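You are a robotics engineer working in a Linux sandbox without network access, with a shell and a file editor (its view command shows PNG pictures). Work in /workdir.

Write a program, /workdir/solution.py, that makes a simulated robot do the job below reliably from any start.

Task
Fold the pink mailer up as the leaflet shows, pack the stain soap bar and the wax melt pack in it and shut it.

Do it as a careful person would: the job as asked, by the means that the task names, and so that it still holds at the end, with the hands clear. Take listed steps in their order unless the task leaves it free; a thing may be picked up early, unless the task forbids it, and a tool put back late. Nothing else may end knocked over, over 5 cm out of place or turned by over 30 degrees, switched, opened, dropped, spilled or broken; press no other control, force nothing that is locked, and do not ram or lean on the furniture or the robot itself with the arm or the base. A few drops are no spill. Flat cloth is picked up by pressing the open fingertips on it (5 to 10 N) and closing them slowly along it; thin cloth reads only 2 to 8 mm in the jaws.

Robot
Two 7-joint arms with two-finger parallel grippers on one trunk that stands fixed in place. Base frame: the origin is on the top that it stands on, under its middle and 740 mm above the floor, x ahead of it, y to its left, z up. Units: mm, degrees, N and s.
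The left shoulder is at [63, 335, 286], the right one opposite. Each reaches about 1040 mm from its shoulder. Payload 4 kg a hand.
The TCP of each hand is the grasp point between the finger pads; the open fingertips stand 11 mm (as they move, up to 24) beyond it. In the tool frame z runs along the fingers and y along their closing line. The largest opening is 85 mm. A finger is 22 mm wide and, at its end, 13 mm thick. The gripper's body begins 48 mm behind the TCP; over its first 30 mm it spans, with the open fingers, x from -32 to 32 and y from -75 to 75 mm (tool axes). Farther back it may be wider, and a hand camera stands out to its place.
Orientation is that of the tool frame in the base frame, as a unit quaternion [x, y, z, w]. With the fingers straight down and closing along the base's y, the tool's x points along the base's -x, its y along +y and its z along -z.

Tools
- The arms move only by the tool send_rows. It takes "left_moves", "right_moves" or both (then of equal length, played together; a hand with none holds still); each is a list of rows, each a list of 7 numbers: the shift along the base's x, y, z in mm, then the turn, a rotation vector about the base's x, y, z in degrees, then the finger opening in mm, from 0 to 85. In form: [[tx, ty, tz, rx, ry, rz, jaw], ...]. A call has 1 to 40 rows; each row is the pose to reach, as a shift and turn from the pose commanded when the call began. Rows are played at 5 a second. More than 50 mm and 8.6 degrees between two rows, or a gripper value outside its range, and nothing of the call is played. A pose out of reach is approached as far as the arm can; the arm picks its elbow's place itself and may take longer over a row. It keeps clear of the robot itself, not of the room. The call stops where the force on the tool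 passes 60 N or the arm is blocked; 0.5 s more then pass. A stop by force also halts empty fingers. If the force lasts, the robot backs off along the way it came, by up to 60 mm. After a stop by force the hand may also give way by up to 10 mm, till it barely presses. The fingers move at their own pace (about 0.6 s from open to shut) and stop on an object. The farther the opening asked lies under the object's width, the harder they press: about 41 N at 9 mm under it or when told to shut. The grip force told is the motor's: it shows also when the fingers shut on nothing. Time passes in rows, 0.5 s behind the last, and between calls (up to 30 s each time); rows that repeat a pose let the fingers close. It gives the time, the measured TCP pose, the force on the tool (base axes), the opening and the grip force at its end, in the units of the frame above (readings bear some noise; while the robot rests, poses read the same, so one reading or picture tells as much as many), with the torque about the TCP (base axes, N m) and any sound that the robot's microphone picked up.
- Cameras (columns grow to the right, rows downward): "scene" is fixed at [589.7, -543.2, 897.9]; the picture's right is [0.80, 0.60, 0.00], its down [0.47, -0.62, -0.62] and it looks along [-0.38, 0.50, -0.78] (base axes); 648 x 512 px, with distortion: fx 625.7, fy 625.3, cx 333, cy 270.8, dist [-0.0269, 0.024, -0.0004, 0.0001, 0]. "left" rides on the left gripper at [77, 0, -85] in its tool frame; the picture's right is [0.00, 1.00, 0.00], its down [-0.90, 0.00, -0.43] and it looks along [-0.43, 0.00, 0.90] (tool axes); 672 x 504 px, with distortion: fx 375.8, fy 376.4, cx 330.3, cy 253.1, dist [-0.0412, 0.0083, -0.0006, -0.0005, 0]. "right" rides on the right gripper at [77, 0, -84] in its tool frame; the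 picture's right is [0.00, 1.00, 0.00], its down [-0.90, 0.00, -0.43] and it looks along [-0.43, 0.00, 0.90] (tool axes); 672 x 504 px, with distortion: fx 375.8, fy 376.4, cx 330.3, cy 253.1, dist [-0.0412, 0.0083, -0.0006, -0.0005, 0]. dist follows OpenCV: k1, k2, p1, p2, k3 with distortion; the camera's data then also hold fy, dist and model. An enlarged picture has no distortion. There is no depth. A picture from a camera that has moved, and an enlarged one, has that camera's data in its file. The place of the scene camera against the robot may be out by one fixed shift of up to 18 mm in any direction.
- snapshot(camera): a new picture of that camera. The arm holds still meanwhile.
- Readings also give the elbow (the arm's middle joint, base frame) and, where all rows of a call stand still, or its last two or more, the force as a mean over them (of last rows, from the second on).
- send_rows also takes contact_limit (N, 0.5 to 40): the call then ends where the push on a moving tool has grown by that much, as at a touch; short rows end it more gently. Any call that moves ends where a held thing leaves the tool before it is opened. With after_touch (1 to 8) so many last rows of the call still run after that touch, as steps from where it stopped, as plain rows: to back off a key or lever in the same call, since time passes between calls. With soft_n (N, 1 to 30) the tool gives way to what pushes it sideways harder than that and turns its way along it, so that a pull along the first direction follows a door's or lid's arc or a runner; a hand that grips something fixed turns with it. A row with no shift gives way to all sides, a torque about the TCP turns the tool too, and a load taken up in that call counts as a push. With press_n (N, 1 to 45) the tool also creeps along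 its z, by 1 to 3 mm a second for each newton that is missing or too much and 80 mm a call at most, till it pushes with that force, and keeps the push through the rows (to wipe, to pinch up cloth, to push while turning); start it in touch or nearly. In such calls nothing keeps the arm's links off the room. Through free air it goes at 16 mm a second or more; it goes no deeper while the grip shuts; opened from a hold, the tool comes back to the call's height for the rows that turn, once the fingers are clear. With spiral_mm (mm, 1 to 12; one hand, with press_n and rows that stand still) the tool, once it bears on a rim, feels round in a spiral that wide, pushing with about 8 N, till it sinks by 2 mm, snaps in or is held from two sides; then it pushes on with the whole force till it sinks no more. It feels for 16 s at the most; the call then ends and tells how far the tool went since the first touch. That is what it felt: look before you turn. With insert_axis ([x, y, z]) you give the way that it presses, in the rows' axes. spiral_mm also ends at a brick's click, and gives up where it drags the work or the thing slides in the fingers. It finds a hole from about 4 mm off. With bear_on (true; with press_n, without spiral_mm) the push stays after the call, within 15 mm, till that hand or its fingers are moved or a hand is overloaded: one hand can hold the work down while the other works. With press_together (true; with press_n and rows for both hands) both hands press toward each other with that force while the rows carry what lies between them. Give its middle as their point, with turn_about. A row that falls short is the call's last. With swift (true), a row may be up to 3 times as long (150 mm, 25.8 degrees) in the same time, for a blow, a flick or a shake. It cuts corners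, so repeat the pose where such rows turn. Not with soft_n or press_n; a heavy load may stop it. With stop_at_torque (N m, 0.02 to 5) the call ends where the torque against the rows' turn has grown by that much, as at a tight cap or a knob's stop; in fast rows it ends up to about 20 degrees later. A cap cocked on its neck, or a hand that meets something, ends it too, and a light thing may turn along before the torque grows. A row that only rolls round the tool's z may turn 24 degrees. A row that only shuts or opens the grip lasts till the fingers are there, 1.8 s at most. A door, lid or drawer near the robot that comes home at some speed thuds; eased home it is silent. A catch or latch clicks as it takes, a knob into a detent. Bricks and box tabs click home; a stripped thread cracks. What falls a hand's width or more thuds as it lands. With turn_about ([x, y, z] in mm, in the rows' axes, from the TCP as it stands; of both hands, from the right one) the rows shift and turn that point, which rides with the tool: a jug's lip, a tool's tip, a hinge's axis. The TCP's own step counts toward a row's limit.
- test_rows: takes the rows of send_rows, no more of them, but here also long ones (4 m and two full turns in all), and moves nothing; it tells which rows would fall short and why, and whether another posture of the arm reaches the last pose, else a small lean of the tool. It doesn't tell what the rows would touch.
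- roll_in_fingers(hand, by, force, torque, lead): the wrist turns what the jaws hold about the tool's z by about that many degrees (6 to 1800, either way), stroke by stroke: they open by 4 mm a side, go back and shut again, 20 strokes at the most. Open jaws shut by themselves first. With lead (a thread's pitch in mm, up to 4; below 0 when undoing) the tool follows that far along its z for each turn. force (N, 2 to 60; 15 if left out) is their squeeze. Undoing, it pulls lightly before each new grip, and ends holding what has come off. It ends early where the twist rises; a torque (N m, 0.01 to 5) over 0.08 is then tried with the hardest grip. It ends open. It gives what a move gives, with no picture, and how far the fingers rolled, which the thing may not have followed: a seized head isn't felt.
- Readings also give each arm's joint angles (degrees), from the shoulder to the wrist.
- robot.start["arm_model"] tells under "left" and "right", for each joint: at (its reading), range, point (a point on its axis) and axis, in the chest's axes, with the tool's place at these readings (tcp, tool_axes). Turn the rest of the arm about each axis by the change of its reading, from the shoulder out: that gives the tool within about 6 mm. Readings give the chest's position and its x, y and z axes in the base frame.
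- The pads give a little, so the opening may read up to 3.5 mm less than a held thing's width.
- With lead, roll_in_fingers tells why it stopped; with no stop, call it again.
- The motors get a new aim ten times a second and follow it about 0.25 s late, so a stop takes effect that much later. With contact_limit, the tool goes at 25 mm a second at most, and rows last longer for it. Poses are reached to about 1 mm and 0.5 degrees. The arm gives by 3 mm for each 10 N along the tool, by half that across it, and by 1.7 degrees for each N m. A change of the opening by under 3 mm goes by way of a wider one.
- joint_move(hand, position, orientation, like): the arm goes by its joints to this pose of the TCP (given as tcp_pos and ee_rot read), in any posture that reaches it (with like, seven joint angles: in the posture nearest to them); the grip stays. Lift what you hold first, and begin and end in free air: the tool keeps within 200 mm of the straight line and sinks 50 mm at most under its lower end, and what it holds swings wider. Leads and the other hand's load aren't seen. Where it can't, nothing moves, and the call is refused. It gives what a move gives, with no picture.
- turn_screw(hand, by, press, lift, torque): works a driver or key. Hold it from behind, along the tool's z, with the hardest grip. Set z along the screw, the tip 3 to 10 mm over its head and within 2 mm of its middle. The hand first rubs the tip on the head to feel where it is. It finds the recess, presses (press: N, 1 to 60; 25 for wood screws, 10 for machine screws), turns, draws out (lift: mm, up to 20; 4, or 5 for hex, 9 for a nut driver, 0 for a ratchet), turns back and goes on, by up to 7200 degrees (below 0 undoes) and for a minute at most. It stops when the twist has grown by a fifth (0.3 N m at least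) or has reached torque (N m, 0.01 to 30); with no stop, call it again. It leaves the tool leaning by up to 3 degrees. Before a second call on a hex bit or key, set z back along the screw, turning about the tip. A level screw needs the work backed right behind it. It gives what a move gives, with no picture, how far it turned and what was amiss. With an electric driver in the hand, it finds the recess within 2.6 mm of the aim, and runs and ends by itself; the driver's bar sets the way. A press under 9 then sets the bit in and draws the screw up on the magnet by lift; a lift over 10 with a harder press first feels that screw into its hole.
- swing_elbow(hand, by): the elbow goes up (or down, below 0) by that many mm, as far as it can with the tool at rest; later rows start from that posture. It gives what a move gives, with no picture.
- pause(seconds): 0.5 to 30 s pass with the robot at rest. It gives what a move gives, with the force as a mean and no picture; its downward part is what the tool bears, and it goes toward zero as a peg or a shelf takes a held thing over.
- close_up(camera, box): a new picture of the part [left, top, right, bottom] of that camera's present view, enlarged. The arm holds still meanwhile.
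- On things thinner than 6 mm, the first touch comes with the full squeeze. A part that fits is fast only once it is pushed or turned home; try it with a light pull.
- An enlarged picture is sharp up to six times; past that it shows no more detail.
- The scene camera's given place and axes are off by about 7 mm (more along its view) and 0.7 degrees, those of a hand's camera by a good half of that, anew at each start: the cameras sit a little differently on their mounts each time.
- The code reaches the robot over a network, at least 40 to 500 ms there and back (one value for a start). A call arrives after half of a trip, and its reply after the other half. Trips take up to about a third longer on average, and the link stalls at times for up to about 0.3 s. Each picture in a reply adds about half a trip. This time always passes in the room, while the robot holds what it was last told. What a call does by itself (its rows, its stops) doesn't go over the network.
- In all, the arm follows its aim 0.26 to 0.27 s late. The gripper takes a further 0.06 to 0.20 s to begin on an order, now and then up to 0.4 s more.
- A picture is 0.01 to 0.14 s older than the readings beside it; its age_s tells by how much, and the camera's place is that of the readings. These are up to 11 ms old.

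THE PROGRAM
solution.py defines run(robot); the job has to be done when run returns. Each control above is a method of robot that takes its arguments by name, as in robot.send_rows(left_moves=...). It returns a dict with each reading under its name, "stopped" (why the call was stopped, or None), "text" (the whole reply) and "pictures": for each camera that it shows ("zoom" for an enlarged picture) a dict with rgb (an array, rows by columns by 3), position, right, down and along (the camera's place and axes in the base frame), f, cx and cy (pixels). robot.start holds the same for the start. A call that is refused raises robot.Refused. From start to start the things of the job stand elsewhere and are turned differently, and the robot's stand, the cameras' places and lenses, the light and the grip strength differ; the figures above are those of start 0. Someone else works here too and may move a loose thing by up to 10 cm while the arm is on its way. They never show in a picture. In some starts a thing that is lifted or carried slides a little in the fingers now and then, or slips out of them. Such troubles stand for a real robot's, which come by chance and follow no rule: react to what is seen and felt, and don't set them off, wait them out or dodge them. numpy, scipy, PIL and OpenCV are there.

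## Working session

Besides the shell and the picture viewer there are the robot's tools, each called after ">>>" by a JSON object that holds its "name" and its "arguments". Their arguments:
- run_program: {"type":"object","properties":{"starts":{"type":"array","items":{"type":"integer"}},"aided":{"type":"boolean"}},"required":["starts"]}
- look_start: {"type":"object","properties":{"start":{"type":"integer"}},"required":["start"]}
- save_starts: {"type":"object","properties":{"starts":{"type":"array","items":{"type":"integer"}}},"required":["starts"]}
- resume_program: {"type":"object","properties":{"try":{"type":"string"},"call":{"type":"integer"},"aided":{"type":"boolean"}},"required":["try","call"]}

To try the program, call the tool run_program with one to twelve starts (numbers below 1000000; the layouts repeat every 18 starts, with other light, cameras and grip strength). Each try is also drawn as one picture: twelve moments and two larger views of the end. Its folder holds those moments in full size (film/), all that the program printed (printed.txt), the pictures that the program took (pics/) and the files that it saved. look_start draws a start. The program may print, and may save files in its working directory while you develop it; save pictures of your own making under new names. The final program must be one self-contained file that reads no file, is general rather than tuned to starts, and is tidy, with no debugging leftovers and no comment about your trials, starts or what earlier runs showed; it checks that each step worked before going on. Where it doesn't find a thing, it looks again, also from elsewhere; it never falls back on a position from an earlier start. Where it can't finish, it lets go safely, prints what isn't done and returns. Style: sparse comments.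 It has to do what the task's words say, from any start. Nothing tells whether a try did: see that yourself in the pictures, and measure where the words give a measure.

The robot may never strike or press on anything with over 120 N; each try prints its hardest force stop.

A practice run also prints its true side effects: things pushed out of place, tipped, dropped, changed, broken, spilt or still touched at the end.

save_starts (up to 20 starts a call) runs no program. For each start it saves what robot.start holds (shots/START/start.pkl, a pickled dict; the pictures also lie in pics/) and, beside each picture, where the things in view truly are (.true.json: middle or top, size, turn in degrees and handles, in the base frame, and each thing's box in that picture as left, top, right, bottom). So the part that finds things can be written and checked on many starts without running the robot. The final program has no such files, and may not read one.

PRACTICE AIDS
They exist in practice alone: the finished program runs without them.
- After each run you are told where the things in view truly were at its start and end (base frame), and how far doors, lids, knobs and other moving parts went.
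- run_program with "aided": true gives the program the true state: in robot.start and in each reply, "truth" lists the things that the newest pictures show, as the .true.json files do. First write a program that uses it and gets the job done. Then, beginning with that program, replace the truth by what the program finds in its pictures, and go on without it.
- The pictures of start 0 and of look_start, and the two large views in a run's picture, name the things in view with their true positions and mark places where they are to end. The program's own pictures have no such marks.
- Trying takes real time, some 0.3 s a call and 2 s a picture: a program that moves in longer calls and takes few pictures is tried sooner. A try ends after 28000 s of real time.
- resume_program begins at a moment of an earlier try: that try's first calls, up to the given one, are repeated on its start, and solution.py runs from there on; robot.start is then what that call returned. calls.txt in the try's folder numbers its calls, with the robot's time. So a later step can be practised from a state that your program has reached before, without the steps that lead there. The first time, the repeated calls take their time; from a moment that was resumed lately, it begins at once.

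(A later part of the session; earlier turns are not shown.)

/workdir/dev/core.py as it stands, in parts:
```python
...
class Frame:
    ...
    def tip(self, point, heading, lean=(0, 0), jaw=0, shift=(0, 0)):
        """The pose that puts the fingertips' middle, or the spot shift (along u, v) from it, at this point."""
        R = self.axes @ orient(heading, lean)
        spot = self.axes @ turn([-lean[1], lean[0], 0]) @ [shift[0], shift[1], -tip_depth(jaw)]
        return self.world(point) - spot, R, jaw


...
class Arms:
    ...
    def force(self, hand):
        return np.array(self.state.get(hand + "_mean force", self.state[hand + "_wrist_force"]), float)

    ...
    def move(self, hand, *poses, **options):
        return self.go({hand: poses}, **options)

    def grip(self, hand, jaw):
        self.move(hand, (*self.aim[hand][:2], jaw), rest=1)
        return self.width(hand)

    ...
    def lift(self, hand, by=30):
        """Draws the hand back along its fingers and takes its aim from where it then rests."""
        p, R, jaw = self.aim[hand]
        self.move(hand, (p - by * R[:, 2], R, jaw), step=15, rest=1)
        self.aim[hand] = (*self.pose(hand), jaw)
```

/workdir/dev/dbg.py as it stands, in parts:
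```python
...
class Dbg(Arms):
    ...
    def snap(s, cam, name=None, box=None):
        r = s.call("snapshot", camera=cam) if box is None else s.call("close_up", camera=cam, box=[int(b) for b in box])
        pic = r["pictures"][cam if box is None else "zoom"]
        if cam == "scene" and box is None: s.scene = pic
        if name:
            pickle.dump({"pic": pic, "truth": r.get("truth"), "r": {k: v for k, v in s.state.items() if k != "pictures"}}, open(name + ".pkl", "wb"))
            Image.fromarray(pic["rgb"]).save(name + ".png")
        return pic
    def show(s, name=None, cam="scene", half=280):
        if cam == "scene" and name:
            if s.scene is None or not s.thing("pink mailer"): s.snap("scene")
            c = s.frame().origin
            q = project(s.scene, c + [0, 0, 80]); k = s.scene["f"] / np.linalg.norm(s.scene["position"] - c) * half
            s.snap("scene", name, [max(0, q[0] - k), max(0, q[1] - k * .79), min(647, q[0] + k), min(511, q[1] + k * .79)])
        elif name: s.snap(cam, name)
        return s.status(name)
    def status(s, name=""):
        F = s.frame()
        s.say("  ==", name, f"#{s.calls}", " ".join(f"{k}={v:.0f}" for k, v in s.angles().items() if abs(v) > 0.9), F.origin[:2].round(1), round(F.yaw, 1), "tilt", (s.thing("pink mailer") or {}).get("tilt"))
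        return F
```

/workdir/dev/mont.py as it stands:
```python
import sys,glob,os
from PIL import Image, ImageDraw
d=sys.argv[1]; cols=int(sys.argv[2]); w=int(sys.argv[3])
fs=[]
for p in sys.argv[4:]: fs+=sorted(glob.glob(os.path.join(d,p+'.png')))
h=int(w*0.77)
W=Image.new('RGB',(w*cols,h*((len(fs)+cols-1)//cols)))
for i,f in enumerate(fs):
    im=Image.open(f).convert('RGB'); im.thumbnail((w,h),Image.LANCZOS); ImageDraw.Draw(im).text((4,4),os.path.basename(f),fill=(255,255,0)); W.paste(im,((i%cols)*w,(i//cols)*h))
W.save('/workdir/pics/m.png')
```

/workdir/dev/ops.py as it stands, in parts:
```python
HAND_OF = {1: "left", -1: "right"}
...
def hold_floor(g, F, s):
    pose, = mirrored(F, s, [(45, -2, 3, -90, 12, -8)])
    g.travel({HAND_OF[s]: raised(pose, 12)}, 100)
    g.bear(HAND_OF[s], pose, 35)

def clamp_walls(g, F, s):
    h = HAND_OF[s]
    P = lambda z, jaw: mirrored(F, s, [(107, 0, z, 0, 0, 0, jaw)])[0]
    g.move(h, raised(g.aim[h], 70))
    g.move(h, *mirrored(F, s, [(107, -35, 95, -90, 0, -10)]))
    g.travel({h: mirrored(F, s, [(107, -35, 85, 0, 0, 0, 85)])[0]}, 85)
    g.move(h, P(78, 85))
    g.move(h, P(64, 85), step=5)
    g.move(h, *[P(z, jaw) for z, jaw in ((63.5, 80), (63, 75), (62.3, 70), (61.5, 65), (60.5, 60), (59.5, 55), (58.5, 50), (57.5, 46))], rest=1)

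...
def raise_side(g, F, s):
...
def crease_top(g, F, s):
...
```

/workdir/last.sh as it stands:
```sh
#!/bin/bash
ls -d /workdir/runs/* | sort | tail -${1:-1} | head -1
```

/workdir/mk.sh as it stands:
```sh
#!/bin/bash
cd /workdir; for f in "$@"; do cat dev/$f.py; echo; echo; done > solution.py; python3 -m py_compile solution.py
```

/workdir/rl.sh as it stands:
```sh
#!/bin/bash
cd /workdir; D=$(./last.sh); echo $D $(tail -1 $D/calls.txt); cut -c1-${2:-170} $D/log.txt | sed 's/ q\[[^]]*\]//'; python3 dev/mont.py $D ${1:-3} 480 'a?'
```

View /workdir/pics/lf.png

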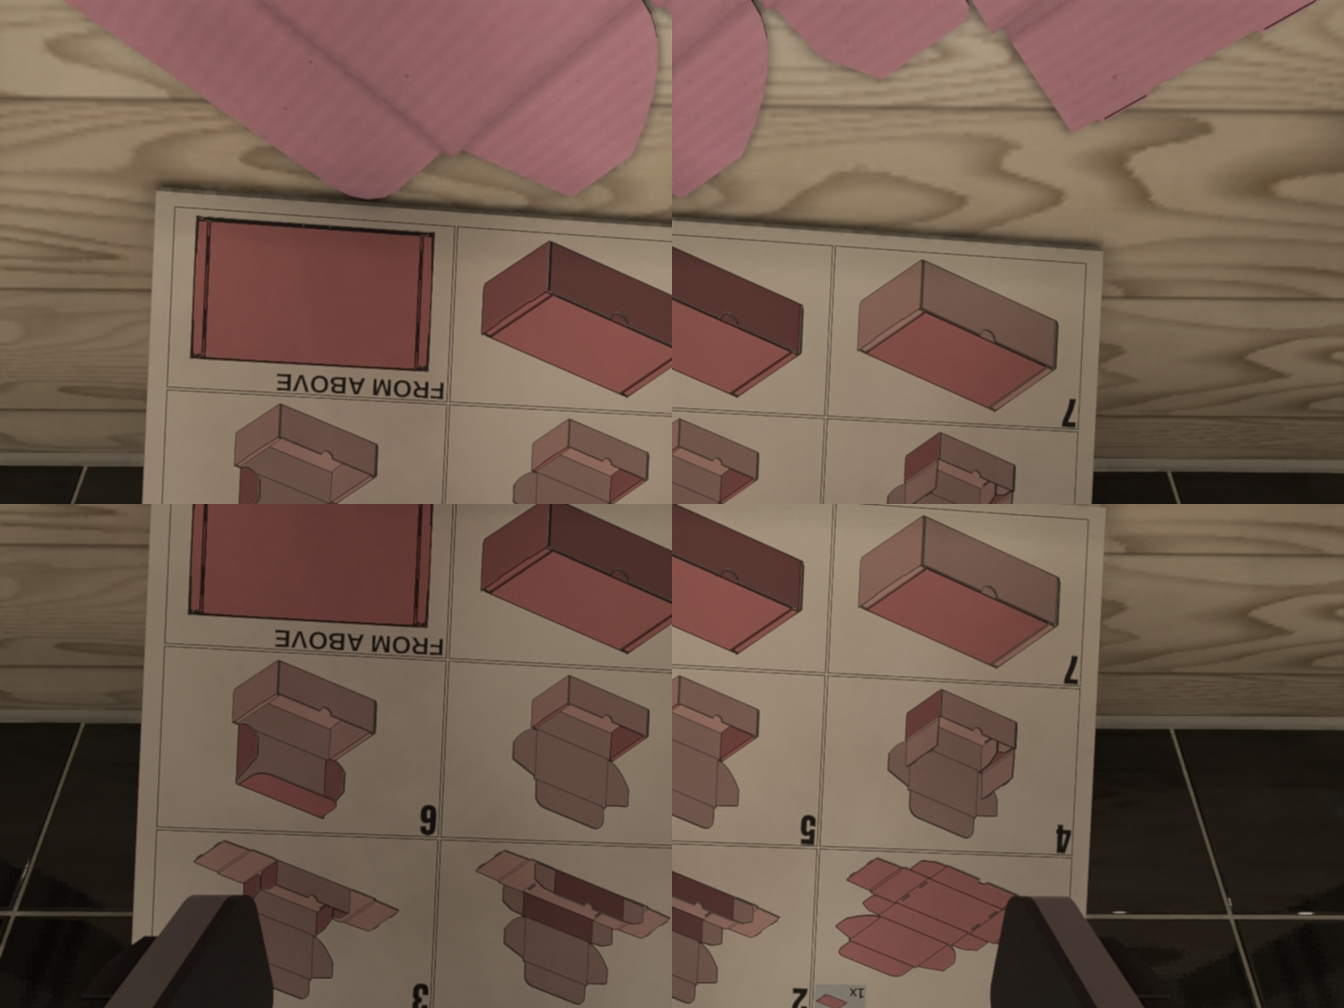

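View /workdir/pics/rect.png

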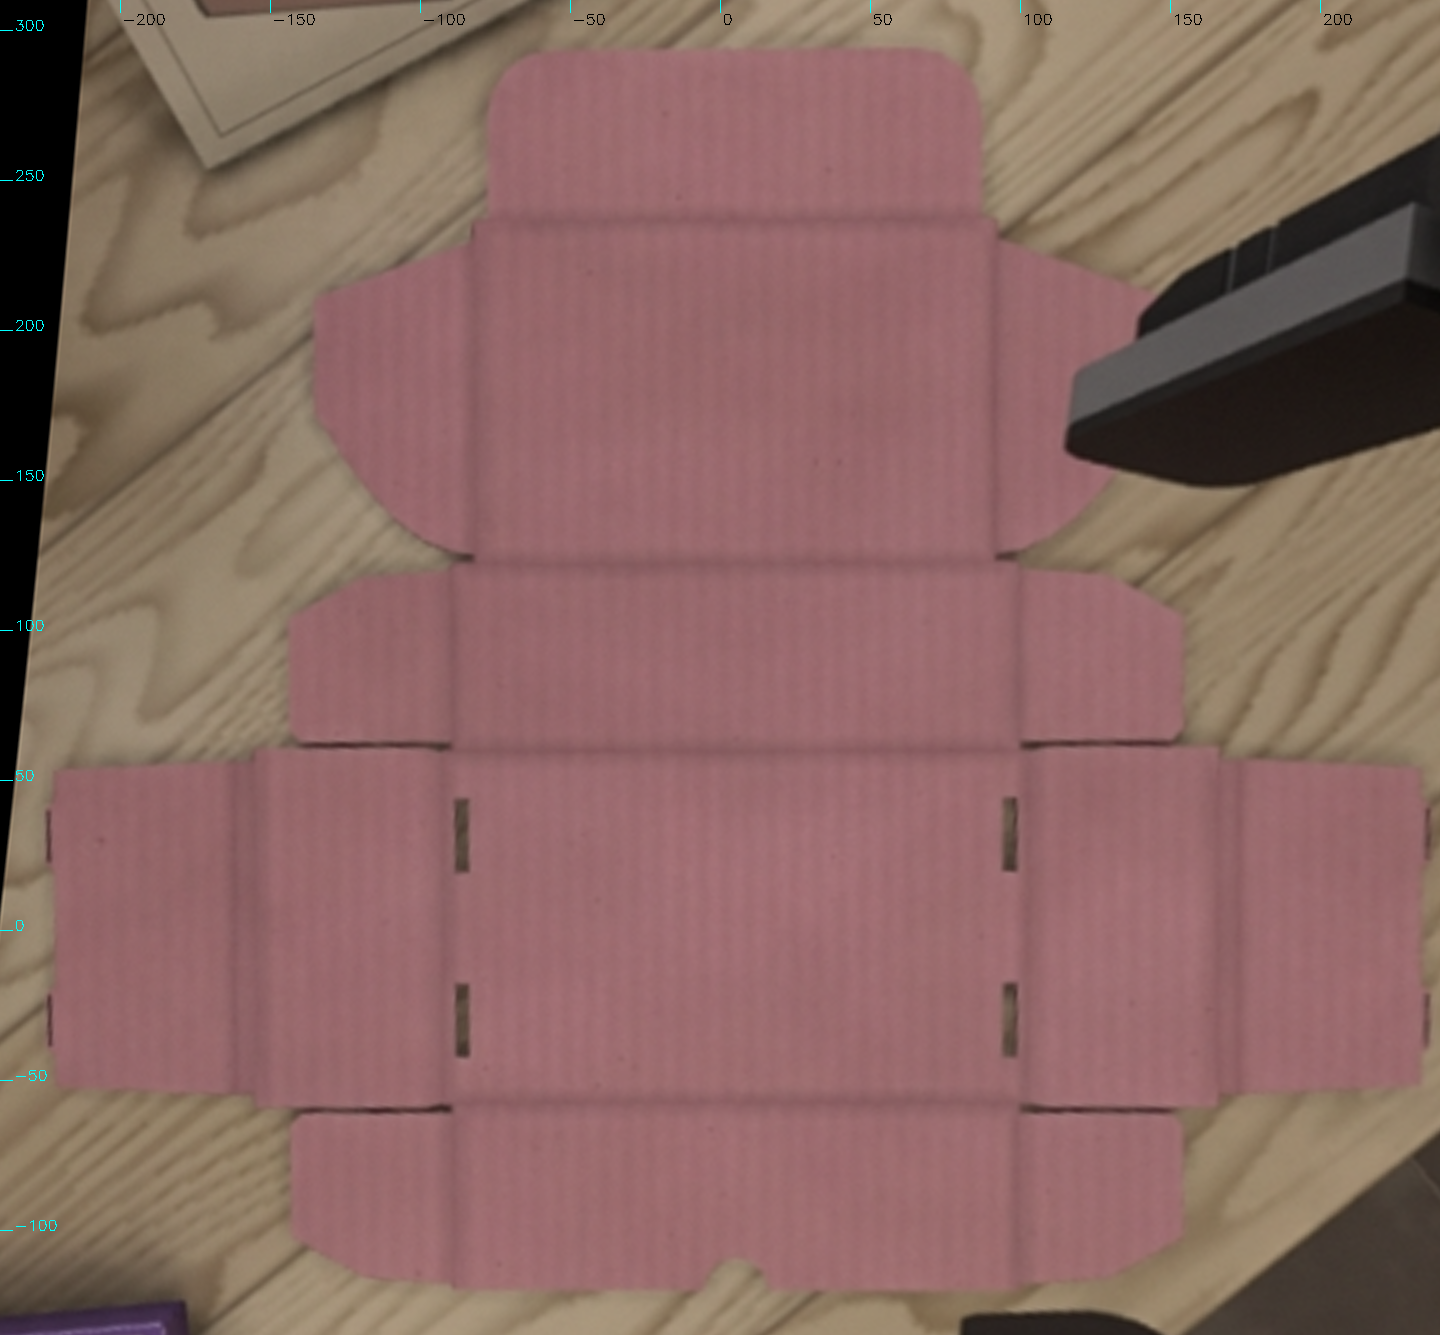

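```bash
cd /workdir && cat runs/040_start10/log.txt | cut -c1-170 | sed 's/ q\[[^]]*\]//' ; cat > dev/e24.py <<'EOF'
def run(robot):
    g = Dbg(robot); g.snap("scene")
    F = g.status()
    h, s = "left", 1
    Q = lambda v, z, jaw, lean: F.tip([s * 94.6, v, z], -90, (0, -lean), jaw)
    def st(): g.snap("scene"); g.status()
    g.move(h, Q(0, 30, 15, 0), rest=1); st()
    g.move(h, Q(10, 36, 15, 14), Q(20, 32, 15, 27), step=6); st()
    for z in (24, 18, 14, 10, 6, 2, -2):
        g.move(h, Q(20, z, 14, 27), step=3); st()
        if g.force(h)[2] > 42: break
    g.show("a0", "left"); g.show("a1")
    p, R, j = g.aim[h]
    g.grip(h, 10); st()
    g.grip(h, 0); st()
    g.grip(h, 14); st()
    g.move(h, Q(20, 24, 14, 27), step=6); st()
    g.move(h, Q(20, 24, 40, 27), rest=3); st()
    g.show("a2", "left"); g.show("a3")
EOF
./mk.sh core dbg ops e24
```

```text
  ==  #1 rt=57 ri=120 ro=90 rfe=90 rbe=90 lfe=65 lbe=64 lt=-1 F=82 [ 2.82e+02 -2.00e-01] 90.0 tilt 0
#2 t268 l tip[93,-2,30] e[-0.2,-0.3,0.1] F[-0.8,-1.0,-0.1] w13.7 rt=54 ri=118 ro=90 rfe=90 rbe=90 lfe=64 lbe=64 F=82
  ==  #3 rt=54 ri=118 ro=90 rfe=90 rbe=90 lfe=64 lbe=64 lt=-1 F=82 [281.    1.4] 90.3 tilt 0
#4 t270 l tip[93,5,28] e[-0.7,-0.6,1.8] F[2.2,-0.4,3.8] w14.2 ri=121 rt=52 lfe=63
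  ==  #5 ri=121 ro=90 rt=52 rfe=90 rbe=90 lfe=62 lbe=64 lt=-1 F=82 B=82 [272.8   0.8] 93.2 tilt 0
#6 t272 l tip[95,6,27] e[0.3,-0.4,1.1] F[1.6,-1.5,1.0] w9.6 rt=58 B=82
#7 t273 l tip[95,6,26] e[0.2,-0.6,6.6] F[3.8,-0.7,16.0] w9.6 rt=60
  ==  #8 ri=120 ro=90 rt=60 rfe=90 rbe=90 lfe=62 lbe=64 lt=-1 F=82 B=82 [ 2.718e+02 -2.000e-01] 92.1 tilt 0
#9 t274 l tip[95,6,25] e[0.0,-0.6,10.3] F[6.0,-0.7,27.3] w9.6 ri=119
  ==  #10 ri=119 ro=90 rt=61 rfe=90 rbe=90 lfe=62 lbe=64 lt=-1 F=82 [ 2.718e+02 -1.000e-01] 92.1 tilt 0
#11 t276 l tip[95,6,20] e[0.2,-0.5,10.5] F[4.2,-1.2,26.9] w9.9 rt=61
  ==  #12 ri=118 ro=90 rt=61 rfe=90 rbe=90 lfe=62 lbe=64 lt=-1 F=82 [271.8  -0.3] 92.1 tilt 0
#13 t278 l tip[95,6,14] e[0.2,-0.5,9.5] F[4.6,-0.5,26.7] w9.9 
  ==  #14 ri=118 ro=90 rt=62 rfe=90 rbe=90 lfe=62 lbe=64 lt=-1 F=82 [272.   -0.3] 92.1 tilt 0
#15 t279 l tip[95,6,10] e[0.3,-0.3,10.2] F[4.8,-0.5,26.5] w9.9 ri=117
  ==  #16 ro=90 ri=117 rfe=90 rt=63 rbe=90 lfe=62 lbe=64 lt=-1 F=82 B=82 [272.   -0.4] 92.1 tilt 0
#17 t281 l tip[95,6,9] e[0.4,-0.5,12.9] F[6.1,1.0,37.7] w9.9 rt=64
  ==  #18 ro=90 ri=116 rfe=90 rt=64 rbe=90 lfe=62 lbe=64 lt=-1 F=82 B=82 [272.   -0.4] 92.1 tilt 0
  == a0 #19 ro=90 ri=115 rfe=90 rt=65 rbe=90 lfe=62 lbe=64 lt=-1 F=82 B=82 [272.   -0.4] 92.1 tilt 0
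  == a1 #20 ro=90 ri=114 rfe=90 rt=66 rbe=90 lfe=62 lbe=64 lt=-1 F=82 B=82 [272.   -0.4] 92.1 tilt 0
#21 t284 l tip[94,5,23] e[0.2,0.5,-1.2] F[1.0,-1.1,-0.3] w10.8 ri=114 rt=66 lo=3
  ==  #22 ro=90 ri=114 rfe=90 rt=66 rbe=90 lfe=64 lbe=64 lo=3 F=83 B=83 [271.   1.] 92.9 tilt 4
#23 t287 l tip[91,6,24] e[0.1,0.2,-0.4] F[0.8,0.2,0.0] w17.2 ri=116 rt=55 lfe=61
  ==  #24 ri=116 ro=90 rt=55 rfe=90 rbe=90 lfe=61 lbe=64 lo=2 F=82 [272.3   4. ] 92.9 tilt 2
#25 t289 l tip[89,6,24] e[-0.4,0.6,0.1] F[-0.7,-0.2,0.4] w39.8 ri=104 ro=88 rt=50 lfe=57 lo=1
  ==  #26 ri=104 ro=88 rt=50 rfe=89 rbe=89 lfe=57 lbe=64 F=82 [272.3   5.4] 93.2 tilt 0
  == a2 #27 ri=104 ro=88 rt=50 rfe=89 rbe=89 lfe=57 lbe=64 F=82 [272.3   5.4] 93.2 tilt 0
  == a3 #28 ri=104 ro=88 rt=50 rfe=89 rbe=89 lfe=57 lbe=64 F=82 [272.3   5.4] 93.2 tilt 0
```

>>> {"name": "resume_program", "arguments": {"try": "038_start10", "call": 133, "aided": true}}

```text
start 10: the program ran to its end; ended at 297 s after 34 calls; force stops 0; side effects: gift box left front ear is still touched; gift box right side is still touched; gift box right inner is still touched; picture: runs/041_start10/film.png
truly, at the start (base frame, mm): pink mailer middle [214.0, 93.0, 2.0], turned 112.0 degrees; stain soap bar middle [166.0, 394.0, 10.0], turned -157.0 degrees; pink mailer inside top [210.0, 92.0, 3.0], turned 112.0 degrees; wax melt pack middle [89.0, -202.0, 10.0], turned -3.0 degrees; pink mailer left front ear middle [343.0, 15.0, 2.0], turned to -0.0 degrees (shut 90.0, open 0.0); pink mailer front wall middle [298.0, 128.0, 2.0], turned to 0.0 degrees (shut 90.0, open 0.0); pink mailer left outer wall middle [264.0, -27.0, 2.0], turned to -0.0 degrees (shut 90.0, open 0.0); pink mailer left wall top middle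 [277.0, -59.0, 2.0], turned to 0.0 degrees (shut 90.0, open 0.0); pink mailer left inner wall middle [290.0, -91.0, 2.0], turned to 0.0 degrees (shut 90.0, open 0.0); pink mailer left back ear middle [178.0, -53.0, 2.0], turned to 0.0 degrees (shut 90.0, open 0.0); pink mailer right front ear middle [250.0, 239.0, 2.0], turned to -0.0 degrees (shut 90.0, open 0.0); pink mailer back wall middle [130.0, 59.0, 2.0], turned to -0.0 degrees (shut 90.0, open 0.0); pink mailer right outer wall middle [165.0, 213.0, 2.0], turned to -0.0 degrees (shut 90.0, open 0.0); pink mailer right wall top middle [151.0, 246.0, 2.0], turned to 0.0 degrees (shut 90.0, open 0.0); pink mailer left lid wing middle [90.0, -77.0, 2.0], turned to 0.0 degrees (shut 90.0, open 0.0)
truly, at the end (base frame, mm): pink mailer middle [270.0, 11.0, 2.0], turned 93.0 degrees; stain soap bar middle [166.0, 394.0, 10.0], turned -157.0 degrees; pink mailer inside top [266.0, 10.0, 3.0], turned 93.0 degrees; wax melt pack middle [89.0, -202.0, 10.0], turned -3.0 degrees; pink mailer right inner wall middle [266.0, 90.0, 43.0], turned to 101.3 degrees (shut 90.0, open 0.0); pink mailer right outer wall middle [265.0, 110.0, 33.0], turned to 88.2 degrees (shut 90.0, open 0.0); pink mailer right wall top middle [265.0, 108.0, 67.0], turned to 49.3 degrees (shut 90.0, open 0.0); pink mailer right front ear middle [302.0, 108.0, 35.0], turned to 89.2 degrees (shut 90.0, open 0.0); pink mailer right back ear middle [228.0, 104.0, 35.0], turned to 89.2 degrees (shut 90.0, open 0.0); pink mailer left front ear middle [317.0, -97.0, 34.0], turned to 55.3 degrees (shut 90.0, open 0.0); pink mailer left back ear middle [236.0, -98.0, 35.0], turned to 64.3 degrees (shut 90.0, open 0.0); pink mailer left outer wall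 middle [277.0, -119.0, 2.0], turned to 0.7 degrees (shut 90.0, open 0.0); pink mailer left lid wing middle [208.0, -103.0, 122.0], turned to 0.4 degrees (shut 90.0, open 0.0); pink mailer left wall top middle [279.0, -154.0, 2.0], turned to -0.8 degrees (shut 90.0, open 0.0); pink mailer front wall middle [333.0, 14.0, 32.0], turned to 82.2 degrees (shut 90.0, open 0.0); pink mailer back wall middle [207.0, 7.0, 33.0], turned to 82.4 degrees (shut 90.0, open 0.0)
truly, parts that move: pink mailer left front ear turns from 90 (shut) to 0 (open) degrees: -0 at the start, -0 to 65.3 on the way, 55.3 at the end; pink mailer front wall turns from 90 (shut) to 0 (open) degrees: 0 at the start, 0 to 82.6 on the way, 82.2 at the end; pink mailer left outer wall turns from 90 (shut) to 0 (open) degrees: -0 at the start, -0 to 4 on the way, 0.7 at the end; pink mailer left wall top turns from 90 (shut) to 0 (open) degrees: 0 at the start, -1 to 0 on the way, -0.8 at the end; pink mailer left inner wall turns from 90 (shut) to 0 (open) degrees: 0 at the start, 0 to 0 on the way, 0 at the end; pink mailer left back ear turns from 90 (shut) to 0 (open) degrees: 0 at the start, 0 to 64.3 on the way, 64.3 at the end; pink mailer right front ear turns from 90 (shut) to 0 (open) degrees: -0 at the start, -0 to 90 on the way, 89.2 at the end; pink mailer back wall turns from 90 (shut) to 0 (open) degrees: -0 at the start, -0 to 82.6 on the way, 82.4 at the end
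```

```bash
cd /workdir && ./rl.sh 2
```

```text
/workdir/runs/041_start10 167 296.6 s close_up
  ==  #1 rt=57 ri=120 ro=90 rfe=90 rbe=90 lfe=65 lbe=64 lt=-1 F=82 [ 2.82e+02 -2.00e-01] 90.0 tilt 0
#2 t268 l tip[92,-2,30] e[-0.2,-0.3,0.1] F[-0.8,-1.0,-0.1] w15.7 rt=52 ri=117 ro=90 rfe=90 rbe=90 lfe=65 lbe=64 F=82
  ==  #3 rt=52 ri=117 ro=90 rfe=90 rbe=90 lfe=65 lbe=64 lt=-1 F=82 [281.    2.2] 90.3 tilt 0
#4 t270 l tip[93,2,34] e[-0.2,-0.4,1.8] F[1.2,0.2,2.8] w15.7 rt=48 ri=121 lfe=61
  ==  #5 rt=48 ri=121 ro=90 rfe=90 rbe=90 lfe=60 lbe=64 lt=-1 F=82 B=82 [271.    1.2] 94.0 tilt 0
#6 t272 l tip[93,4,24] e[0.1,-0.1,-0.1] F[-0.0,-0.6,-0.8] w14.4 rt=52 B=82
  ==  #7 ri=121 ro=90 rt=52 rfe=90 rbe=90 lfe=60 lbe=64 lt=-1 F=82 B=82 [271.    1.4] 93.2 tilt 0
#9 t276 l tip[93,4,18] e[-0.3,-0.1,-0.1] F[-0.5,-0.1,0.5] w14.7 rt=54 lfe=59
  ==  #10 ri=120 ro=90 rt=54 rfe=90 rbe=90 lfe=59 lbe=64 lt=-1 F=82 [270.8   1.2] 92.9 tilt 0
#11 t277 l tip[93,4,14] e[-0.2,-0.3,0.5] F[0.1,-0.6,1.3] w14.8 
  ==  #12 ri=120 ro=90 rfe=90 rt=53 rbe=90 lfe=58 lbe=64 lt=-1 F=82 [270.8   1.5] 92.9 tilt 0
#13 t279 l tip[93,3,11] e[0.0,-0.6,0.6] F[0.7,-0.2,2.8] w14.8 
  ==  #14 ro=90 ri=120 rfe=90 rt=54 rbe=90 lfe=58 lbe=64 lt=-1 F=82 B=82 [270.8   1.6] 92.9 tilt 0
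#15 t280 l tip[93,3,9] e[-0.2,-1.0,3.5] F[1.1,0.7,10.6] w14.8 ri=119
  ==  #16 ro=90 ri=119 rfe=90 rt=55 rbe=90 lfe=58 lbe=64 lt=-1 F=82 B=82 [270.8   1.6] 92.9 tilt 0
#17 t282 l tip[93,2,8] e[-0.4,-1.2,6.6] F[2.4,0.8,19.5] w15.4 ri=114 rt=60
  ==  #18 ro=90 ri=114 rfe=90 rt=60 rbe=90 lfe=58 lbe=64 lt=-1 F=82 B=82 [270.8   1.6] 92.9 tilt 0
#19 t283 l tip[92,2,8] e[-0.8,-1.6,9.8] F[2.4,0.9,27.7] w15.4 ri=110 rt=64
  ==  #20 ro=90 ri=110 rfe=90 rt=64 rbe=90 lfe=58 lbe=64 lt=-1 F=82 B=82 [270.8   1.6] 92.9 tilt 0
  == a0 #21 ro=90 ri=110 rfe=90 rt=64 rbe=90 lfe=58 lbe=64 lt=-1 F=82 B=82 [270.8   1.6] 92.9 tilt 0
  == a1 #22 ro=90 ri=109 rfe=90 rt=65 rbe=90 lfe=58 lbe=64 lt=-1 F=82 B=82 [270.8   1.4] 92.9 tilt 0
#23 t287 l tip[93,2,7] e[-0.5,-1.7,9.6] F[2.5,1.0,27.8] w14.6 rt=66
  ==  #24 ro=90 ri=110 rfe=90 rt=66 rbe=90 lfe=58 lbe=64 lt=-1 F=83 B=83 [271.    1.4] 92.9 tilt 0
#25 t288 l tip[95,2,7] e[0.7,-1.9,9.7] F[4.7,1.8,28.8] w11.1 ri=113
  ==  #26 ro=90 ri=114 rfe=90 rt=66 rbe=90 lfe=59 lbe=64 lt=-1 F=83 B=83 [272.    0.8] 93.2 tilt 0
#27 t291 l tip[95,3,8] e[1.0,-3.2,10.5] F[0.1,0.0,2.1] w13.8 ri=115 rt=62
  ==  #28 ro=90 ri=115 rfe=90 rt=62 rbe=90 lfe=58 lbe=64 lt=-1 F=82 B=83 [272.    0.6] 92.1 tilt 0
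#29 t293 l tip[92,3,24] e[0.6,-0.2,-0.3] F[0.1,0.2,-0.5] w14.4 lo=4
  ==  #30 ro=90 ri=114 rfe=90 rt=61 rbe=90 lfe=58 lbe=64 lo=4 F=82 B=82 [270.2   3. ] 92.9 tilt 4
#31 t295 l tip[84,4,24] e[0.7,-0.0,-0.4] F[-0.4,0.1,-0.1] w40.3 ri=102 ro=88 rt=49 lfe=56 lo=1
  ==  #32 ri=101 ro=88 rt=49 rfe=89 rbe=89 lfe=55 lbe=64 F=82 B=82 [270.  11.] 92.9 tilt 0
  == a2 #33 ri=101 ro=88 rt=49 rfe=89 rbe=89 lfe=55 lbe=64 F=82 B=82 [270.  11.] 92.9 tilt 0
  == a3 #34 ri=101 ro=88 rt=49 rfe=89 rbe=89 lfe=55 lbe=64 F=82 B=82 [270.  11.] 92.9 tilt 0
```

View /workdir/pics/m.png

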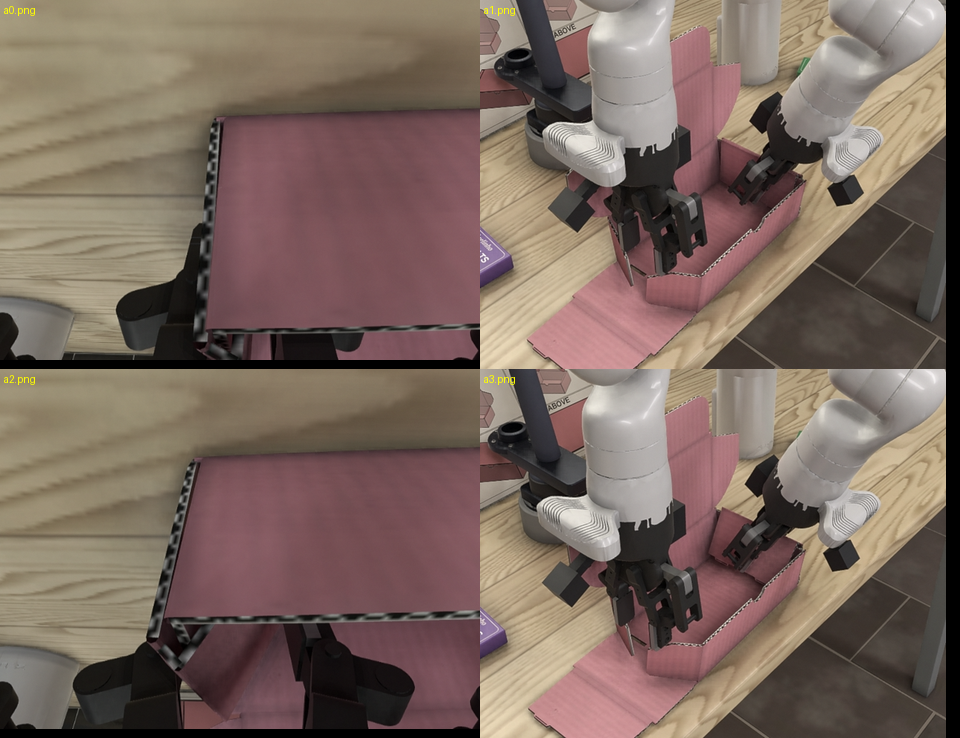

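```bash
cd /workdir
cat > dev/e24.py <<'EOF'
def run(robot):
    g = Dbg(robot); g.snap("scene")
    F = g.status()
    h, s = "left", 1
    Q = lambda v, z, jaw, lean: F.tip([s * 94.6, v, z], -90, (0, -lean), jaw)
    def st(): g.snap("scene"); return g.status()
    g.move(h, Q(0, 34, 19, 0), rest=1); st()
    g.move(h, Q(8, 38, 19, 14), Q(16, 36, 19, 27), Q(22, 34, 19, 38), step=6); F = st()
    for z in (28, 22, 18, 14, 10, 6, 2):
        g.move(h, Q(22, z, 13, 38), step=3); st()
        if g.force(h)[2] > 42: break
    g.show("a0", "left"); g.show("a1")
    p, R, j = g.aim[h]
    g.grip(h, 9); st()
    g.grip(h, 0); st()
    g.move(h, Q(22, 24, 0, 38), step=6); st()
    g.move(h, Q(22, 24, 40, 38), rest=3); st()
    g.show("a2", "left"); g.show("a3")
EOF
./mk.sh core dbg ops e24
```

```text
(no output)
```

>>> {"name": "resume_program", "arguments": {"try": "038_start10", "call": 133, "aided": true}}

```text
start 10: the program ran to its end; ended at 294 s after 32 calls; force stops 0; side effects: gift box left front ear is still touched; gift box right inner is still touched; picture: runs/042_start10/film.png
truly, at the start (base frame, mm): pink mailer middle [214.0, 93.0, 2.0], turned 112.0 degrees; stain soap bar middle [166.0, 394.0, 10.0], turned -157.0 degrees; pink mailer inside top [210.0, 92.0, 3.0], turned 112.0 degrees; wax melt pack middle [89.0, -202.0, 10.0], turned -3.0 degrees; pink mailer left front ear middle [343.0, 15.0, 2.0], turned to -0.0 degrees (shut 90.0, open 0.0); pink mailer front wall middle [298.0, 128.0, 2.0], turned to 0.0 degrees (shut 90.0, open 0.0); pink mailer left outer wall middle [264.0, -27.0, 2.0], turned to -0.0 degrees (shut 90.0, open 0.0); pink mailer left wall top middle [277.0, -59.0, 2.0], turned to 0.0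 degrees (shut 90.0, open 0.0); pink mailer left inner wall middle [290.0, -91.0, 2.0], turned to 0.0 degrees (shut 90.0, open 0.0); pink mailer left back ear middle [178.0, -53.0, 2.0], turned to 0.0 degrees (shut 90.0, open 0.0); pink mailer right front ear middle [250.0, 239.0, 2.0], turned to -0.0 degrees (shut 90.0, open 0.0); pink mailer back wall middle [130.0, 59.0, 2.0], turned to -0.0 degrees (shut 90.0, open 0.0); pink mailer right outer wall middle [165.0, 213.0, 2.0], turned to -0.0 degrees (shut 90.0, open 0.0); pink mailer right wall top middle [151.0, 246.0, 2.0], turned to 0.0 degrees (shut 90.0, open 0.0); pink mailer left lid wing middle [90.0, -77.0, 2.0], turned to 0.0 degrees (shut 90.0, open 0.0)
truly, at the end (base frame, mm): pink mailer middle [262.0, 6.0, 2.0], turned 96.0 degrees; stain soap bar middle [166.0, 394.0, 10.0], turned -157.0 degrees; pink mailer inside top [258.0, 5.0, 3.0], turned 96.0 degrees; wax melt pack middle [89.0, -202.0, 10.0], turned -3.0 degrees; pink mailer right inner wall middle [254.0, 87.0, 40.0], turned to 102.7 degrees (shut 90.0, open 0.0); pink mailer right outer wall middle [252.0, 104.0, 33.0], turned to 88.7 degrees (shut 90.0, open 0.0); pink mailer right wall top middle [252.0, 102.0, 67.0], turned to 54.5 degrees (shut 90.0, open 0.0); pink mailer right front ear middle [289.0, 104.0, 35.0], turned to 89.3 degrees (shut 90.0, open 0.0); pink mailer right back ear middle [216.0, 97.0, 35.0], turned to 89.3 degrees (shut 90.0, open 0.0); pink mailer left front ear middle [316.0, -101.0, 34.0], turned to 49.2 degrees (shut 90.0, open 0.0); pink mailer left back ear middle [233.0, -103.0, 35.0], turned to 65.8 degrees (shut 90.0, open 0.0); pink mailer left outer wall middle [275.0, -123.0, 2.0], turned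 to 0.7 degrees (shut 90.0, open 0.0); pink mailer left lid wing middle [206.0, -111.0, 122.0], turned to 0.4 degrees (shut 90.0, open 0.0); pink mailer left wall top middle [278.0, -158.0, 2.0], turned to -0.9 degrees (shut 90.0, open 0.0); pink mailer front wall middle [325.0, 12.0, 32.0], turned to 82.3 degrees (shut 90.0, open 0.0); pink mailer right lid wing middle [184.0, 109.0, 122.0], turned to 0.5 degrees (shut 90.0, open 0.0)
truly, parts that move: pink mailer left front ear turns from 90 (shut) to 0 (open) degrees: -0 at the start, -0 to 65.3 on the way, 49.2 at the end; pink mailer front wall turns from 90 (shut) to 0 (open) degrees: 0 at the start, 0 to 82.9 on the way, 82.3 at the end; pink mailer left outer wall turns from 90 (shut) to 0 (open) degrees: -0 at the start, -0 to 1.2 on the way, 0.7 at the end; pink mailer left wall top turns from 90 (shut) to 0 (open) degrees: 0 at the start, -1 to 0 on the way, -0.9 at the end; pink mailer left inner wall turns from 90 (shut) to 0 (open) degrees: 0 at the start, 0 to 0 on the way, 0 at the end; pink mailer left back ear turns from 90 (shut) to 0 (open) degrees: 0 at the start, 0 to 66.2 on the way, 65.8 at the end; pink mailer right front ear turns from 90 (shut) to 0 (open) degrees: -0 at the start, -0 to 90 on the way, 89.3 at the end; pink mailer back wall turns from 90 (shut) to 0 (open) degrees: -0 at the start, -0 to 82.9 on the way, 82.9 at the end
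```

```bash
cd /workdir && ./rl.sh 2
```

```text
/workdir/runs/042_start10 165 293.5 s close_up
  ==  #1 rt=57 ri=120 ro=90 rfe=90 rbe=90 lfe=65 lbe=64 lt=-1 F=82 [ 2.82e+02 -2.00e-01] 90.0 tilt 0
#2 t268 l tip[90,-2,33] e[-0.7,0.0,-0.6] F[-0.7,-1.0,-0.1] w19.3 rt=47 ri=115 ro=90 rfe=90 rbe=90 lfe=64 lbe=64 F=82
  ==  #3 rt=47 ri=115 ro=90 rfe=90 rbe=90 lfe=64 lbe=64 lt=-1 F=82 [281.    3.3] 90.8 tilt 0
#4 t270 l tip[92,6,35] e[-0.1,-0.6,1.0] F[0.7,1.2,2.2] w19.8 ri=119 lfe=62
  ==  #5 rt=46 ri=119 ro=90 rfe=90 rbe=90 lfe=62 lbe=64 lt=-1 F=82 [273.   3.] 93.7 tilt 0
#7 t274 l tip[93,10,28] e[-0.3,-0.1,0.2] F[0.0,-0.8,1.8] w14.1 ri=121 rt=52 lfe=56
  ==  #8 ri=121 ro=90 rt=53 rfe=90 rbe=90 lfe=56 lbe=64 lt=-1 F=82 [264.6   4. ] 95.9 tilt 0
#9 t275 l tip[93,10,23] e[0.6,0.4,1.1] F[-0.1,0.3,1.9] w14.1 
  ==  #10 ri=121 ro=90 rt=53 rfe=90 rbe=90 lfe=55 lbe=64 lt=-1 F=82 [264.1   5. ] 95.9 tilt 0
#11 t277 l tip[93,10,20] e[0.8,0.0,1.6] F[1.2,0.4,5.1] w14.1 
  ==  #12 ri=120 ro=90 rt=54 rfe=90 rbe=90 lfe=55 lbe=64 lt=-1 F=82 [264.1   5. ] 95.9 tilt 0
#13 t278 l tip[93,9,18] e[0.4,-0.0,4.6] F[2.8,-1.0,13.7] w14.5 ri=119 rt=56
  ==  #14 ri=118 ro=90 rt=56 rfe=90 rbe=90 lfe=55 lbe=64 lt=-1 F=82 [264.1   5. ] 95.9 tilt 0
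#15 t280 l tip[93,9,17] e[0.0,-0.8,7.4] F[3.2,1.0,22.9] w14.9 ri=114 rt=60
  ==  #16 ri=113 ro=90 rt=61 rfe=90 rbe=90 lfe=55 lbe=64 lt=-1 F=82 [264.1   5. ] 95.9 tilt 0
#17 t282 l tip[92,8,16] e[-0.1,-1.1,10.8] F[4.5,0.6,30.0] w15.1 ri=110 rt=64
  ==  #18 ri=109 ro=90 rt=65 rfe=90 rbe=90 lfe=55 lbe=64 lt=-1 F=82 [264.1   5. ] 95.9 tilt 0
#19 t283 l tip[92,8,15] e[-0.3,-1.4,13.8] F[5.6,1.3,38.6] w15.1 ri=105 rt=68 B=83
  ==  #20 ri=105 ro=90 rfe=90 rt=69 rbe=90 lfe=55 lbe=64 lt=-1 F=83 B=83 [264.2   5. ] 95.9 tilt 0
  == a0 #21 ri=104 ro=90 rfe=90 rt=70 rbe=90 lfe=55 lbe=64 lt=-1 F=83 B=83 [264.2   5. ] 95.9 tilt 0
  == a1 #22 ri=104 ro=90 rfe=90 rt=70 rbe=90 lfe=55 lbe=64 lt=-1 F=83 B=83 [264.4   5. ] 95.9 tilt 0
#23 t286 l tip[92,8,15] e[-0.3,-1.6,13.5] F[4.2,1.4,37.6] w15.7 ri=104 rt=70
  ==  #24 ri=104 ro=90 rfe=90 rt=70 rbe=90 lfe=55 lbe=64 lt=-1 F=83 B=83 [264.4   5. ] 95.9 tilt 0
#25 t288 l tip[92,8,15] e[-0.2,-1.6,13.5] F[5.0,-0.1,37.7] w15.3 
  ==  #26 ri=105 ro=90 rfe=90 rt=70 rbe=90 lfe=55 lbe=64 lt=-1 F=83 [264.3   5. ] 95.9 tilt 0
#27 t290 l tip[95,7,23] e[0.2,0.2,-0.7] F[0.9,-0.4,-1.8] w10.2 ri=111 lfe=54 lbe=66
  ==  #28 ri=111 ro=90 rfe=90 rt=69 rbe=90 lfe=54 lbe=66 lo=1 F=83 [261.1   2.7] 95.9 tilt 3
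#29 t292 l tip[91,8,25] e[0.0,0.4,0.7] F[-0.7,-0.1,0.4] w40.9 ri=103 rt=54 lfe=49
  ==  #30 ri=103 ro=89 rt=54 rfe=89 rbe=89 lfe=49 lbe=66 F=82 [262.1   6. ] 95.9 tilt 0
  == a2 #31 ri=103 ro=89 rt=54 rfe=89 rbe=89 lfe=49 lbe=66 F=82 [262.1   6. ] 95.9 tilt 0
  == a3 #32 ri=103 ro=89 rt=54 rfe=89 rbe=89 lfe=49 lbe=66 F=82 [262.1   6. ] 95.9 tilt 0
```

```bash
cd /workdir
cut -c1-200 runs/038_start10/log.txt | sed 's/ q\[[^]]*\]//'
```

```text
  ==  #1 ri=1 rt=-1 lfe=69 rbe=69 rfe=69 lt=-1 lbe=68 li=1 F=70 [283.   -0.7] 90.0 tilt 0
#2 t179 r tip[-46,-2,15] e[-0.9,-0.4,0.4] F[-0.6,0.2,0.3] w0.0 lfe=69 lbe=68 F=70 B=74 rbe=69 rfe=69 L=8
#3 t180 r tip[-46,-2,4] e[-0.9,-0.3,9.8] F[-4.1,2.3,24.2] w0.0 
#4 t182 r tip[-46,-2,4] e[-0.8,-0.3,9.6] F[-7.7,4.7,33.6] w0.0 
#5 t184 l tip[187,1,24] e[0.3,-0.0,-8.3] F[0.6,-0.5,0.7] w0.0 
#6 t188 l tip[248,-1,14] e[1.3,-0.6,-0.3] F[0.4,0.0,-0.3] w0.0 
#7 t189 l tip[247,0,0] e[0.2,-0.0,2.2] F[-1.0,-1.4,8.5] w0.0 
#8 t190 l tip[240,0,0] e[6.8,0.4,2.3] F[12.6,-2.1,7.3] w0.0 
#9 t193 l tip[205,1,57] e[4.3,0.9,2.3] F[5.5,1.9,10.1] w0.0 ri=59 rt=6
#10 t194 l tip[243,-1,14] e[-0.2,-0.8,0.3] F[-0.5,-0.7,0.3] w0.0 ri=26 rt=0
#11 t198 l tip[174,-1,26] e[1.3,-0.7,0.0] F[3.4,-1.1,0.5] w0.0 ri=93 rt=12
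  == a1 #12 ri=94 rt=12 lfe=69 lbe=68 F=70 rfe=69 rbe=69 B=74 lt=-1 [282.8  -0.4] 90.0 tilt 0
#13 t200 l tip[226,0,90] e[0.1,0.8,-0.3] F[0.0,0.0,0.3] w0.0 ri=47 rt=1
#14 t204 l tip[181,-1,12] e[-0.4,-0.6,0.0] F[-0.0,0.3,0.9] w69.8 
#15 t206 l tip[168,0,6] e[0.9,0.0,-0.2] F[1.4,1.7,0.5] w3.2 ri=82 rt=7
#16 t210 l tip[99,0,74] e[1.5,-0.5,-2.1] F[1.2,-2.4,-6.4] w3.2 ri=3 rt=-2 ro=90 rfe=90 rbe=90 F=67 B=70
#17 t212 l tip[99,0,74] e[1.8,-0.5,-2.0] F[1.0,-0.1,-0.6] w10.4 ri=14 rt=-0 ro=86 rfe=88 rbe=88
#18 t214 l tip[98,0,65] e[0.7,-0.5,-0.1] F[1.4,0.1,1.7] w10.4 
#19 t220 l tip[98,0,65] e[0.8,-0.7,-0.2] F[2.3,1.2,0.2] w3.0 ri=3 rt=-2 ro=90 rfe=90 rbe=90
#20 t224 l tip[164,0,6] e[3.1,-0.4,-0.1] F[4.0,-1.4,3.3] w5.7 ri=38 rt=50 ro=4 rbe=69 rfe=69
  ==  #20 ri=38 rt=50 ro=4 lfe=69 lbe=68 rbe=69 rfe=69 F=67 B=70 lt=-1 [283.2   0.4] 90.0 tilt 0
#21 t226 l tip[142,0,50] e[3.3,-0.5,0.1] F[4.5,0.6,3.8] w3.5 ri=17 rt=27 ro=48
#22 t227 r tip[-47,-6,19] e[1.4,0.4,-14.3] F[0.5,-0.1,-0.6] w0.0 
#23 t228 r tip[-47,-7,89] e[0.1,-0.9,0.5] F[0.5,0.1,-0.1] w0.0 
#24 t230 r tip[-104,-36,95] e[-0.1,-0.6,0.5] F[0.2,0.4,-0.5] w0.0 
#25 t234 r tip[-104,-36,86] e[-0.7,-0.5,0.8] F[0.5,-0.3,-0.6] w85.2 
#26 t235 r tip[-104,1,79] e[-0.8,0.6,1.1] F[-0.9,0.7,0.6] w85.2 
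#27 t236 r tip[-105,-1,66] e[-1.2,-0.5,1.6] F[-0.6,-0.3,1.1] w85.2 
#28 t240 r tip[-104,0,60] e[0.0,0.0,2.7] F[-0.5,0.6,5.6] w46.0 rfe=82 rbe=82
  == a0 #29 ri=18 rt=27 ro=46 lfe=70 lbe=69 rfe=82 rbe=82 lt=-1 li=1 [283.  -4.] 90.0 tilt 0
  == a4 #30 ri=18 rt=27 ro=46 lfe=70 lbe=69 rfe=82 rbe=82 lt=-1 li=1 [283.  -4.] 90.0 tilt 0
#31 t242 l tip[143,-1,50] e[0.5,-0.8,-0.6] F[0.3,-0.0,0.0] w24.8 ri=24 rt=24 ro=39 rfe=80 rbe=80
#32 t244 l tip[141,0,135] e[-0.3,-0.2,0.4] F[0.5,1.1,-0.1] w24.8 lbe=69 ri=28 rt=22 F=85 B=85
#33 t247 l tip[162,-1,85] e[0.4,-0.6,-0.1] F[0.7,-0.6,1.7] w60.6 ri=56 rt=35 rbe=78
#34 t248 l tip[132,0,82] e[0.8,-0.4,0.4] F[1.3,-0.1,1.6] w60.6 ri=61 rt=38 ro=55 rfe=83 rbe=83
#35 t249 l tip[95,0,75] e[0.3,-0.2,-0.2] F[0.3,0.4,0.9] w54.9 ro=75 rfe=87 rbe=87
#36 t251 l tip[83,-1,62] e[0.3,-0.8,1.9] F[0.8,-0.6,9.0] w50.4 ri=67 rt=41 ro=82
  == a1 #37 ri=67 rt=41 ro=82 lfe=70 lbe=68 rfe=88 rbe=88 lt=-1 L=6 [283.  -4.] 90.0 tilt 0
#38 t253 l tip[82,-1,50] e[0.3,-0.8,-0.1] F[-0.7,-0.1,1.9] w46.3 rt=46 ri=75 ro=89 rfe=89 rbe=89
  ==  #39 rt=46 ri=75 ro=89 rfe=89 rbe=89 lfe=69 lbe=68 lt=-1 F=85 [283.  -4.] 90.0 tilt 0
#40 t255 l tip[83,0,41] e[0.2,-0.2,-0.3] F[0.3,0.7,0.9] w43.1 ri=86 rt=47 ro=85
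  ==  #41 ri=86 rt=47 ro=85 rfe=89 rbe=89 lfe=69 lbe=68 lt=-1 F=85 [283.  -4.] 90.0 tilt 0
#42 t257 l tip[86,0,35] e[-0.2,-0.4,-0.1] F[-1.7,-1.5,2.5] w36.6 ri=95 ro=87
  ==  #43 ri=95 rt=48 ro=87 rfe=89 rbe=89 lfe=69 lbe=68 lt=-1 F=85 [283.   -3.7] 90.0 tilt 0
#44 t259 l tip[88,0,32] e[-0.2,-0.5,0.2] F[-1.2,0.1,0.8] w28.5 ri=106 lbe=67
  ==  #45 rt=46 ri=106 ro=88 rfe=89 rbe=89 lfe=68 lbe=67 lt=-1 F=85 [283.  -2.] 90.0 tilt 0
#46 t260 l tip[91,-1,30] e[1.0,-0.6,-0.6] F[-0.4,-0.6,-0.2] w18.9 rt=45 ri=118 ro=90 lfe=66
  ==  #47 rt=45 ri=118 ro=90 rfe=90 rbe=90 lfe=66 lbe=65 lt=-1 F=85 [283.    0.3] 90.0 tilt 0
#48 t262 l tip[92,-1,30] e[-0.5,-0.6,0.0] F[-1.7,0.5,1.4] w14.4 ri=124 lbe=65
  ==  #49 rt=46 ri=124 ro=90 rfe=90 rbe=90 lfe=66 lbe=65 lt=-1 F=85 [283.    0.5] 90.0 tilt 0
#50 t263 l tip[93,-1,30] e[0.0,-0.5,-0.1] F[-1.6,-0.0,0.3] w12.0 rt=50
  ==  #51 rt=51 ri=124 ro=90 rfe=90 rbe=90 lfe=65 lbe=64 lt=-1 F=85 [283.   1.] 90.0 tilt 0
  == a2 #52 rt=52 ri=123 ro=90 rfe=90 rbe=90 lfe=65 lbe=64 lt=-1 F=86 [283.   1.] 90.0 tilt 0
  == a3 #53 rt=53 ri=123 ro=90 rfe=90 rbe=90 lfe=65 lbe=64 lt=-1 F=86 [283.   1.] 90.0 tilt 0
  == a5 #54 rt=54 ri=122 ro=90 rfe=90 rbe=90 lfe=65 lbe=64 lt=-1 F=86 [283.   1.] 90.0 tilt 0
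```

```bash
cd /workdir && cat >> dev/ops.py <<'EOF'

def press_top(g, F, s):
    h = HAND_OF[s]
    Q = lambda u, z, jaw=0: F.tip([s * u, 0, z], -90, (0, 0), jaw)
    g.grip(h, 25)
    g.move(h, Q(140, 125, 25), Q(200, 125, 0), Q(200, 58, 0))
    g.move(h, Q(162, 58), Q(143, 69), Q(125, 76), Q(108, 79), step=10); g.snap("scene"); g.status()
    for u, z in ((98, 78), (96, 74), (96, 70), (96, 66), (96, 62), (96, 58), (96, 54), (96, 50)):
        g.move(h, Q(u, z), step=4, rest=1); g.snap("scene"); g.status()
        if g.force(h)[2] > 40: break
    g.show("a5")
    g.move(h, Q(96, 76), Q(110, 80), Q(130, 80), Q(160, 75), Q(190, 75), step=10); g.snap("scene"); g.status()

def roll_side(g, F, s):
    h = HAND_OF[s]
    Q = lambda u, z, jaw: F.tip([s * u, 0, z], -90, (0, 0), jaw)
    g.move(h, Q(190, 90, 60), Q(158, 85, 60))
    g.move(h, Q(128, 81, 60))
    g.move(h, Q(91, 75, 55))
    g.move(h, Q(79, 60, 50))
    g.show("a1")
    for u, z, jaw in ((79, 50, 46), (80, 41, 42), (83, 35, 36), (87, 32, 28), (91, 31, 20), (94, 30, 14), (95, 30, 8)):
        g.move(h, Q(u, z, jaw), step=6, rest=1)
        g.snap("scene"); g.status()
        if g.force(h)[2] > 20: break
EOF
sed -i 's/((63.5, 80), (63, 75), (62.3, 70), (61.5, 65), (60.5, 60), (59.5, 55), (58.5, 50), (57.5, 46))/((63, 80), (62.3, 75), (61.3, 70), (60.3, 65), (59, 60), (57.8, 55), (56.6, 50), (55.5, 45))/' dev/ops.py
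cat > dev/e21.py <<'EOF'
def run(robot):
    g = Dbg(robot); g.snap("scene")
    F = g.status()
    hold_floor(g, F, -1)
    g.lift("left")
    raise_side(g, F, 1)
    crease_top(g, F, 1)
    g.lift("right")
    g.snap("scene"); F = g.status()
    clamp_walls(g, F, -1)
    F = g.show("a0"); g.show("a4", "right")
    press_top(g, F, 1)
    F = g.status()
    roll_side(g, F, 1)
    g.show("a2"); 
    g.grip("left", 40); g.show("a3", "left"); g.show("a6")
EOF
./mk.sh core dbg ops e21
```

```text
(no output)
```

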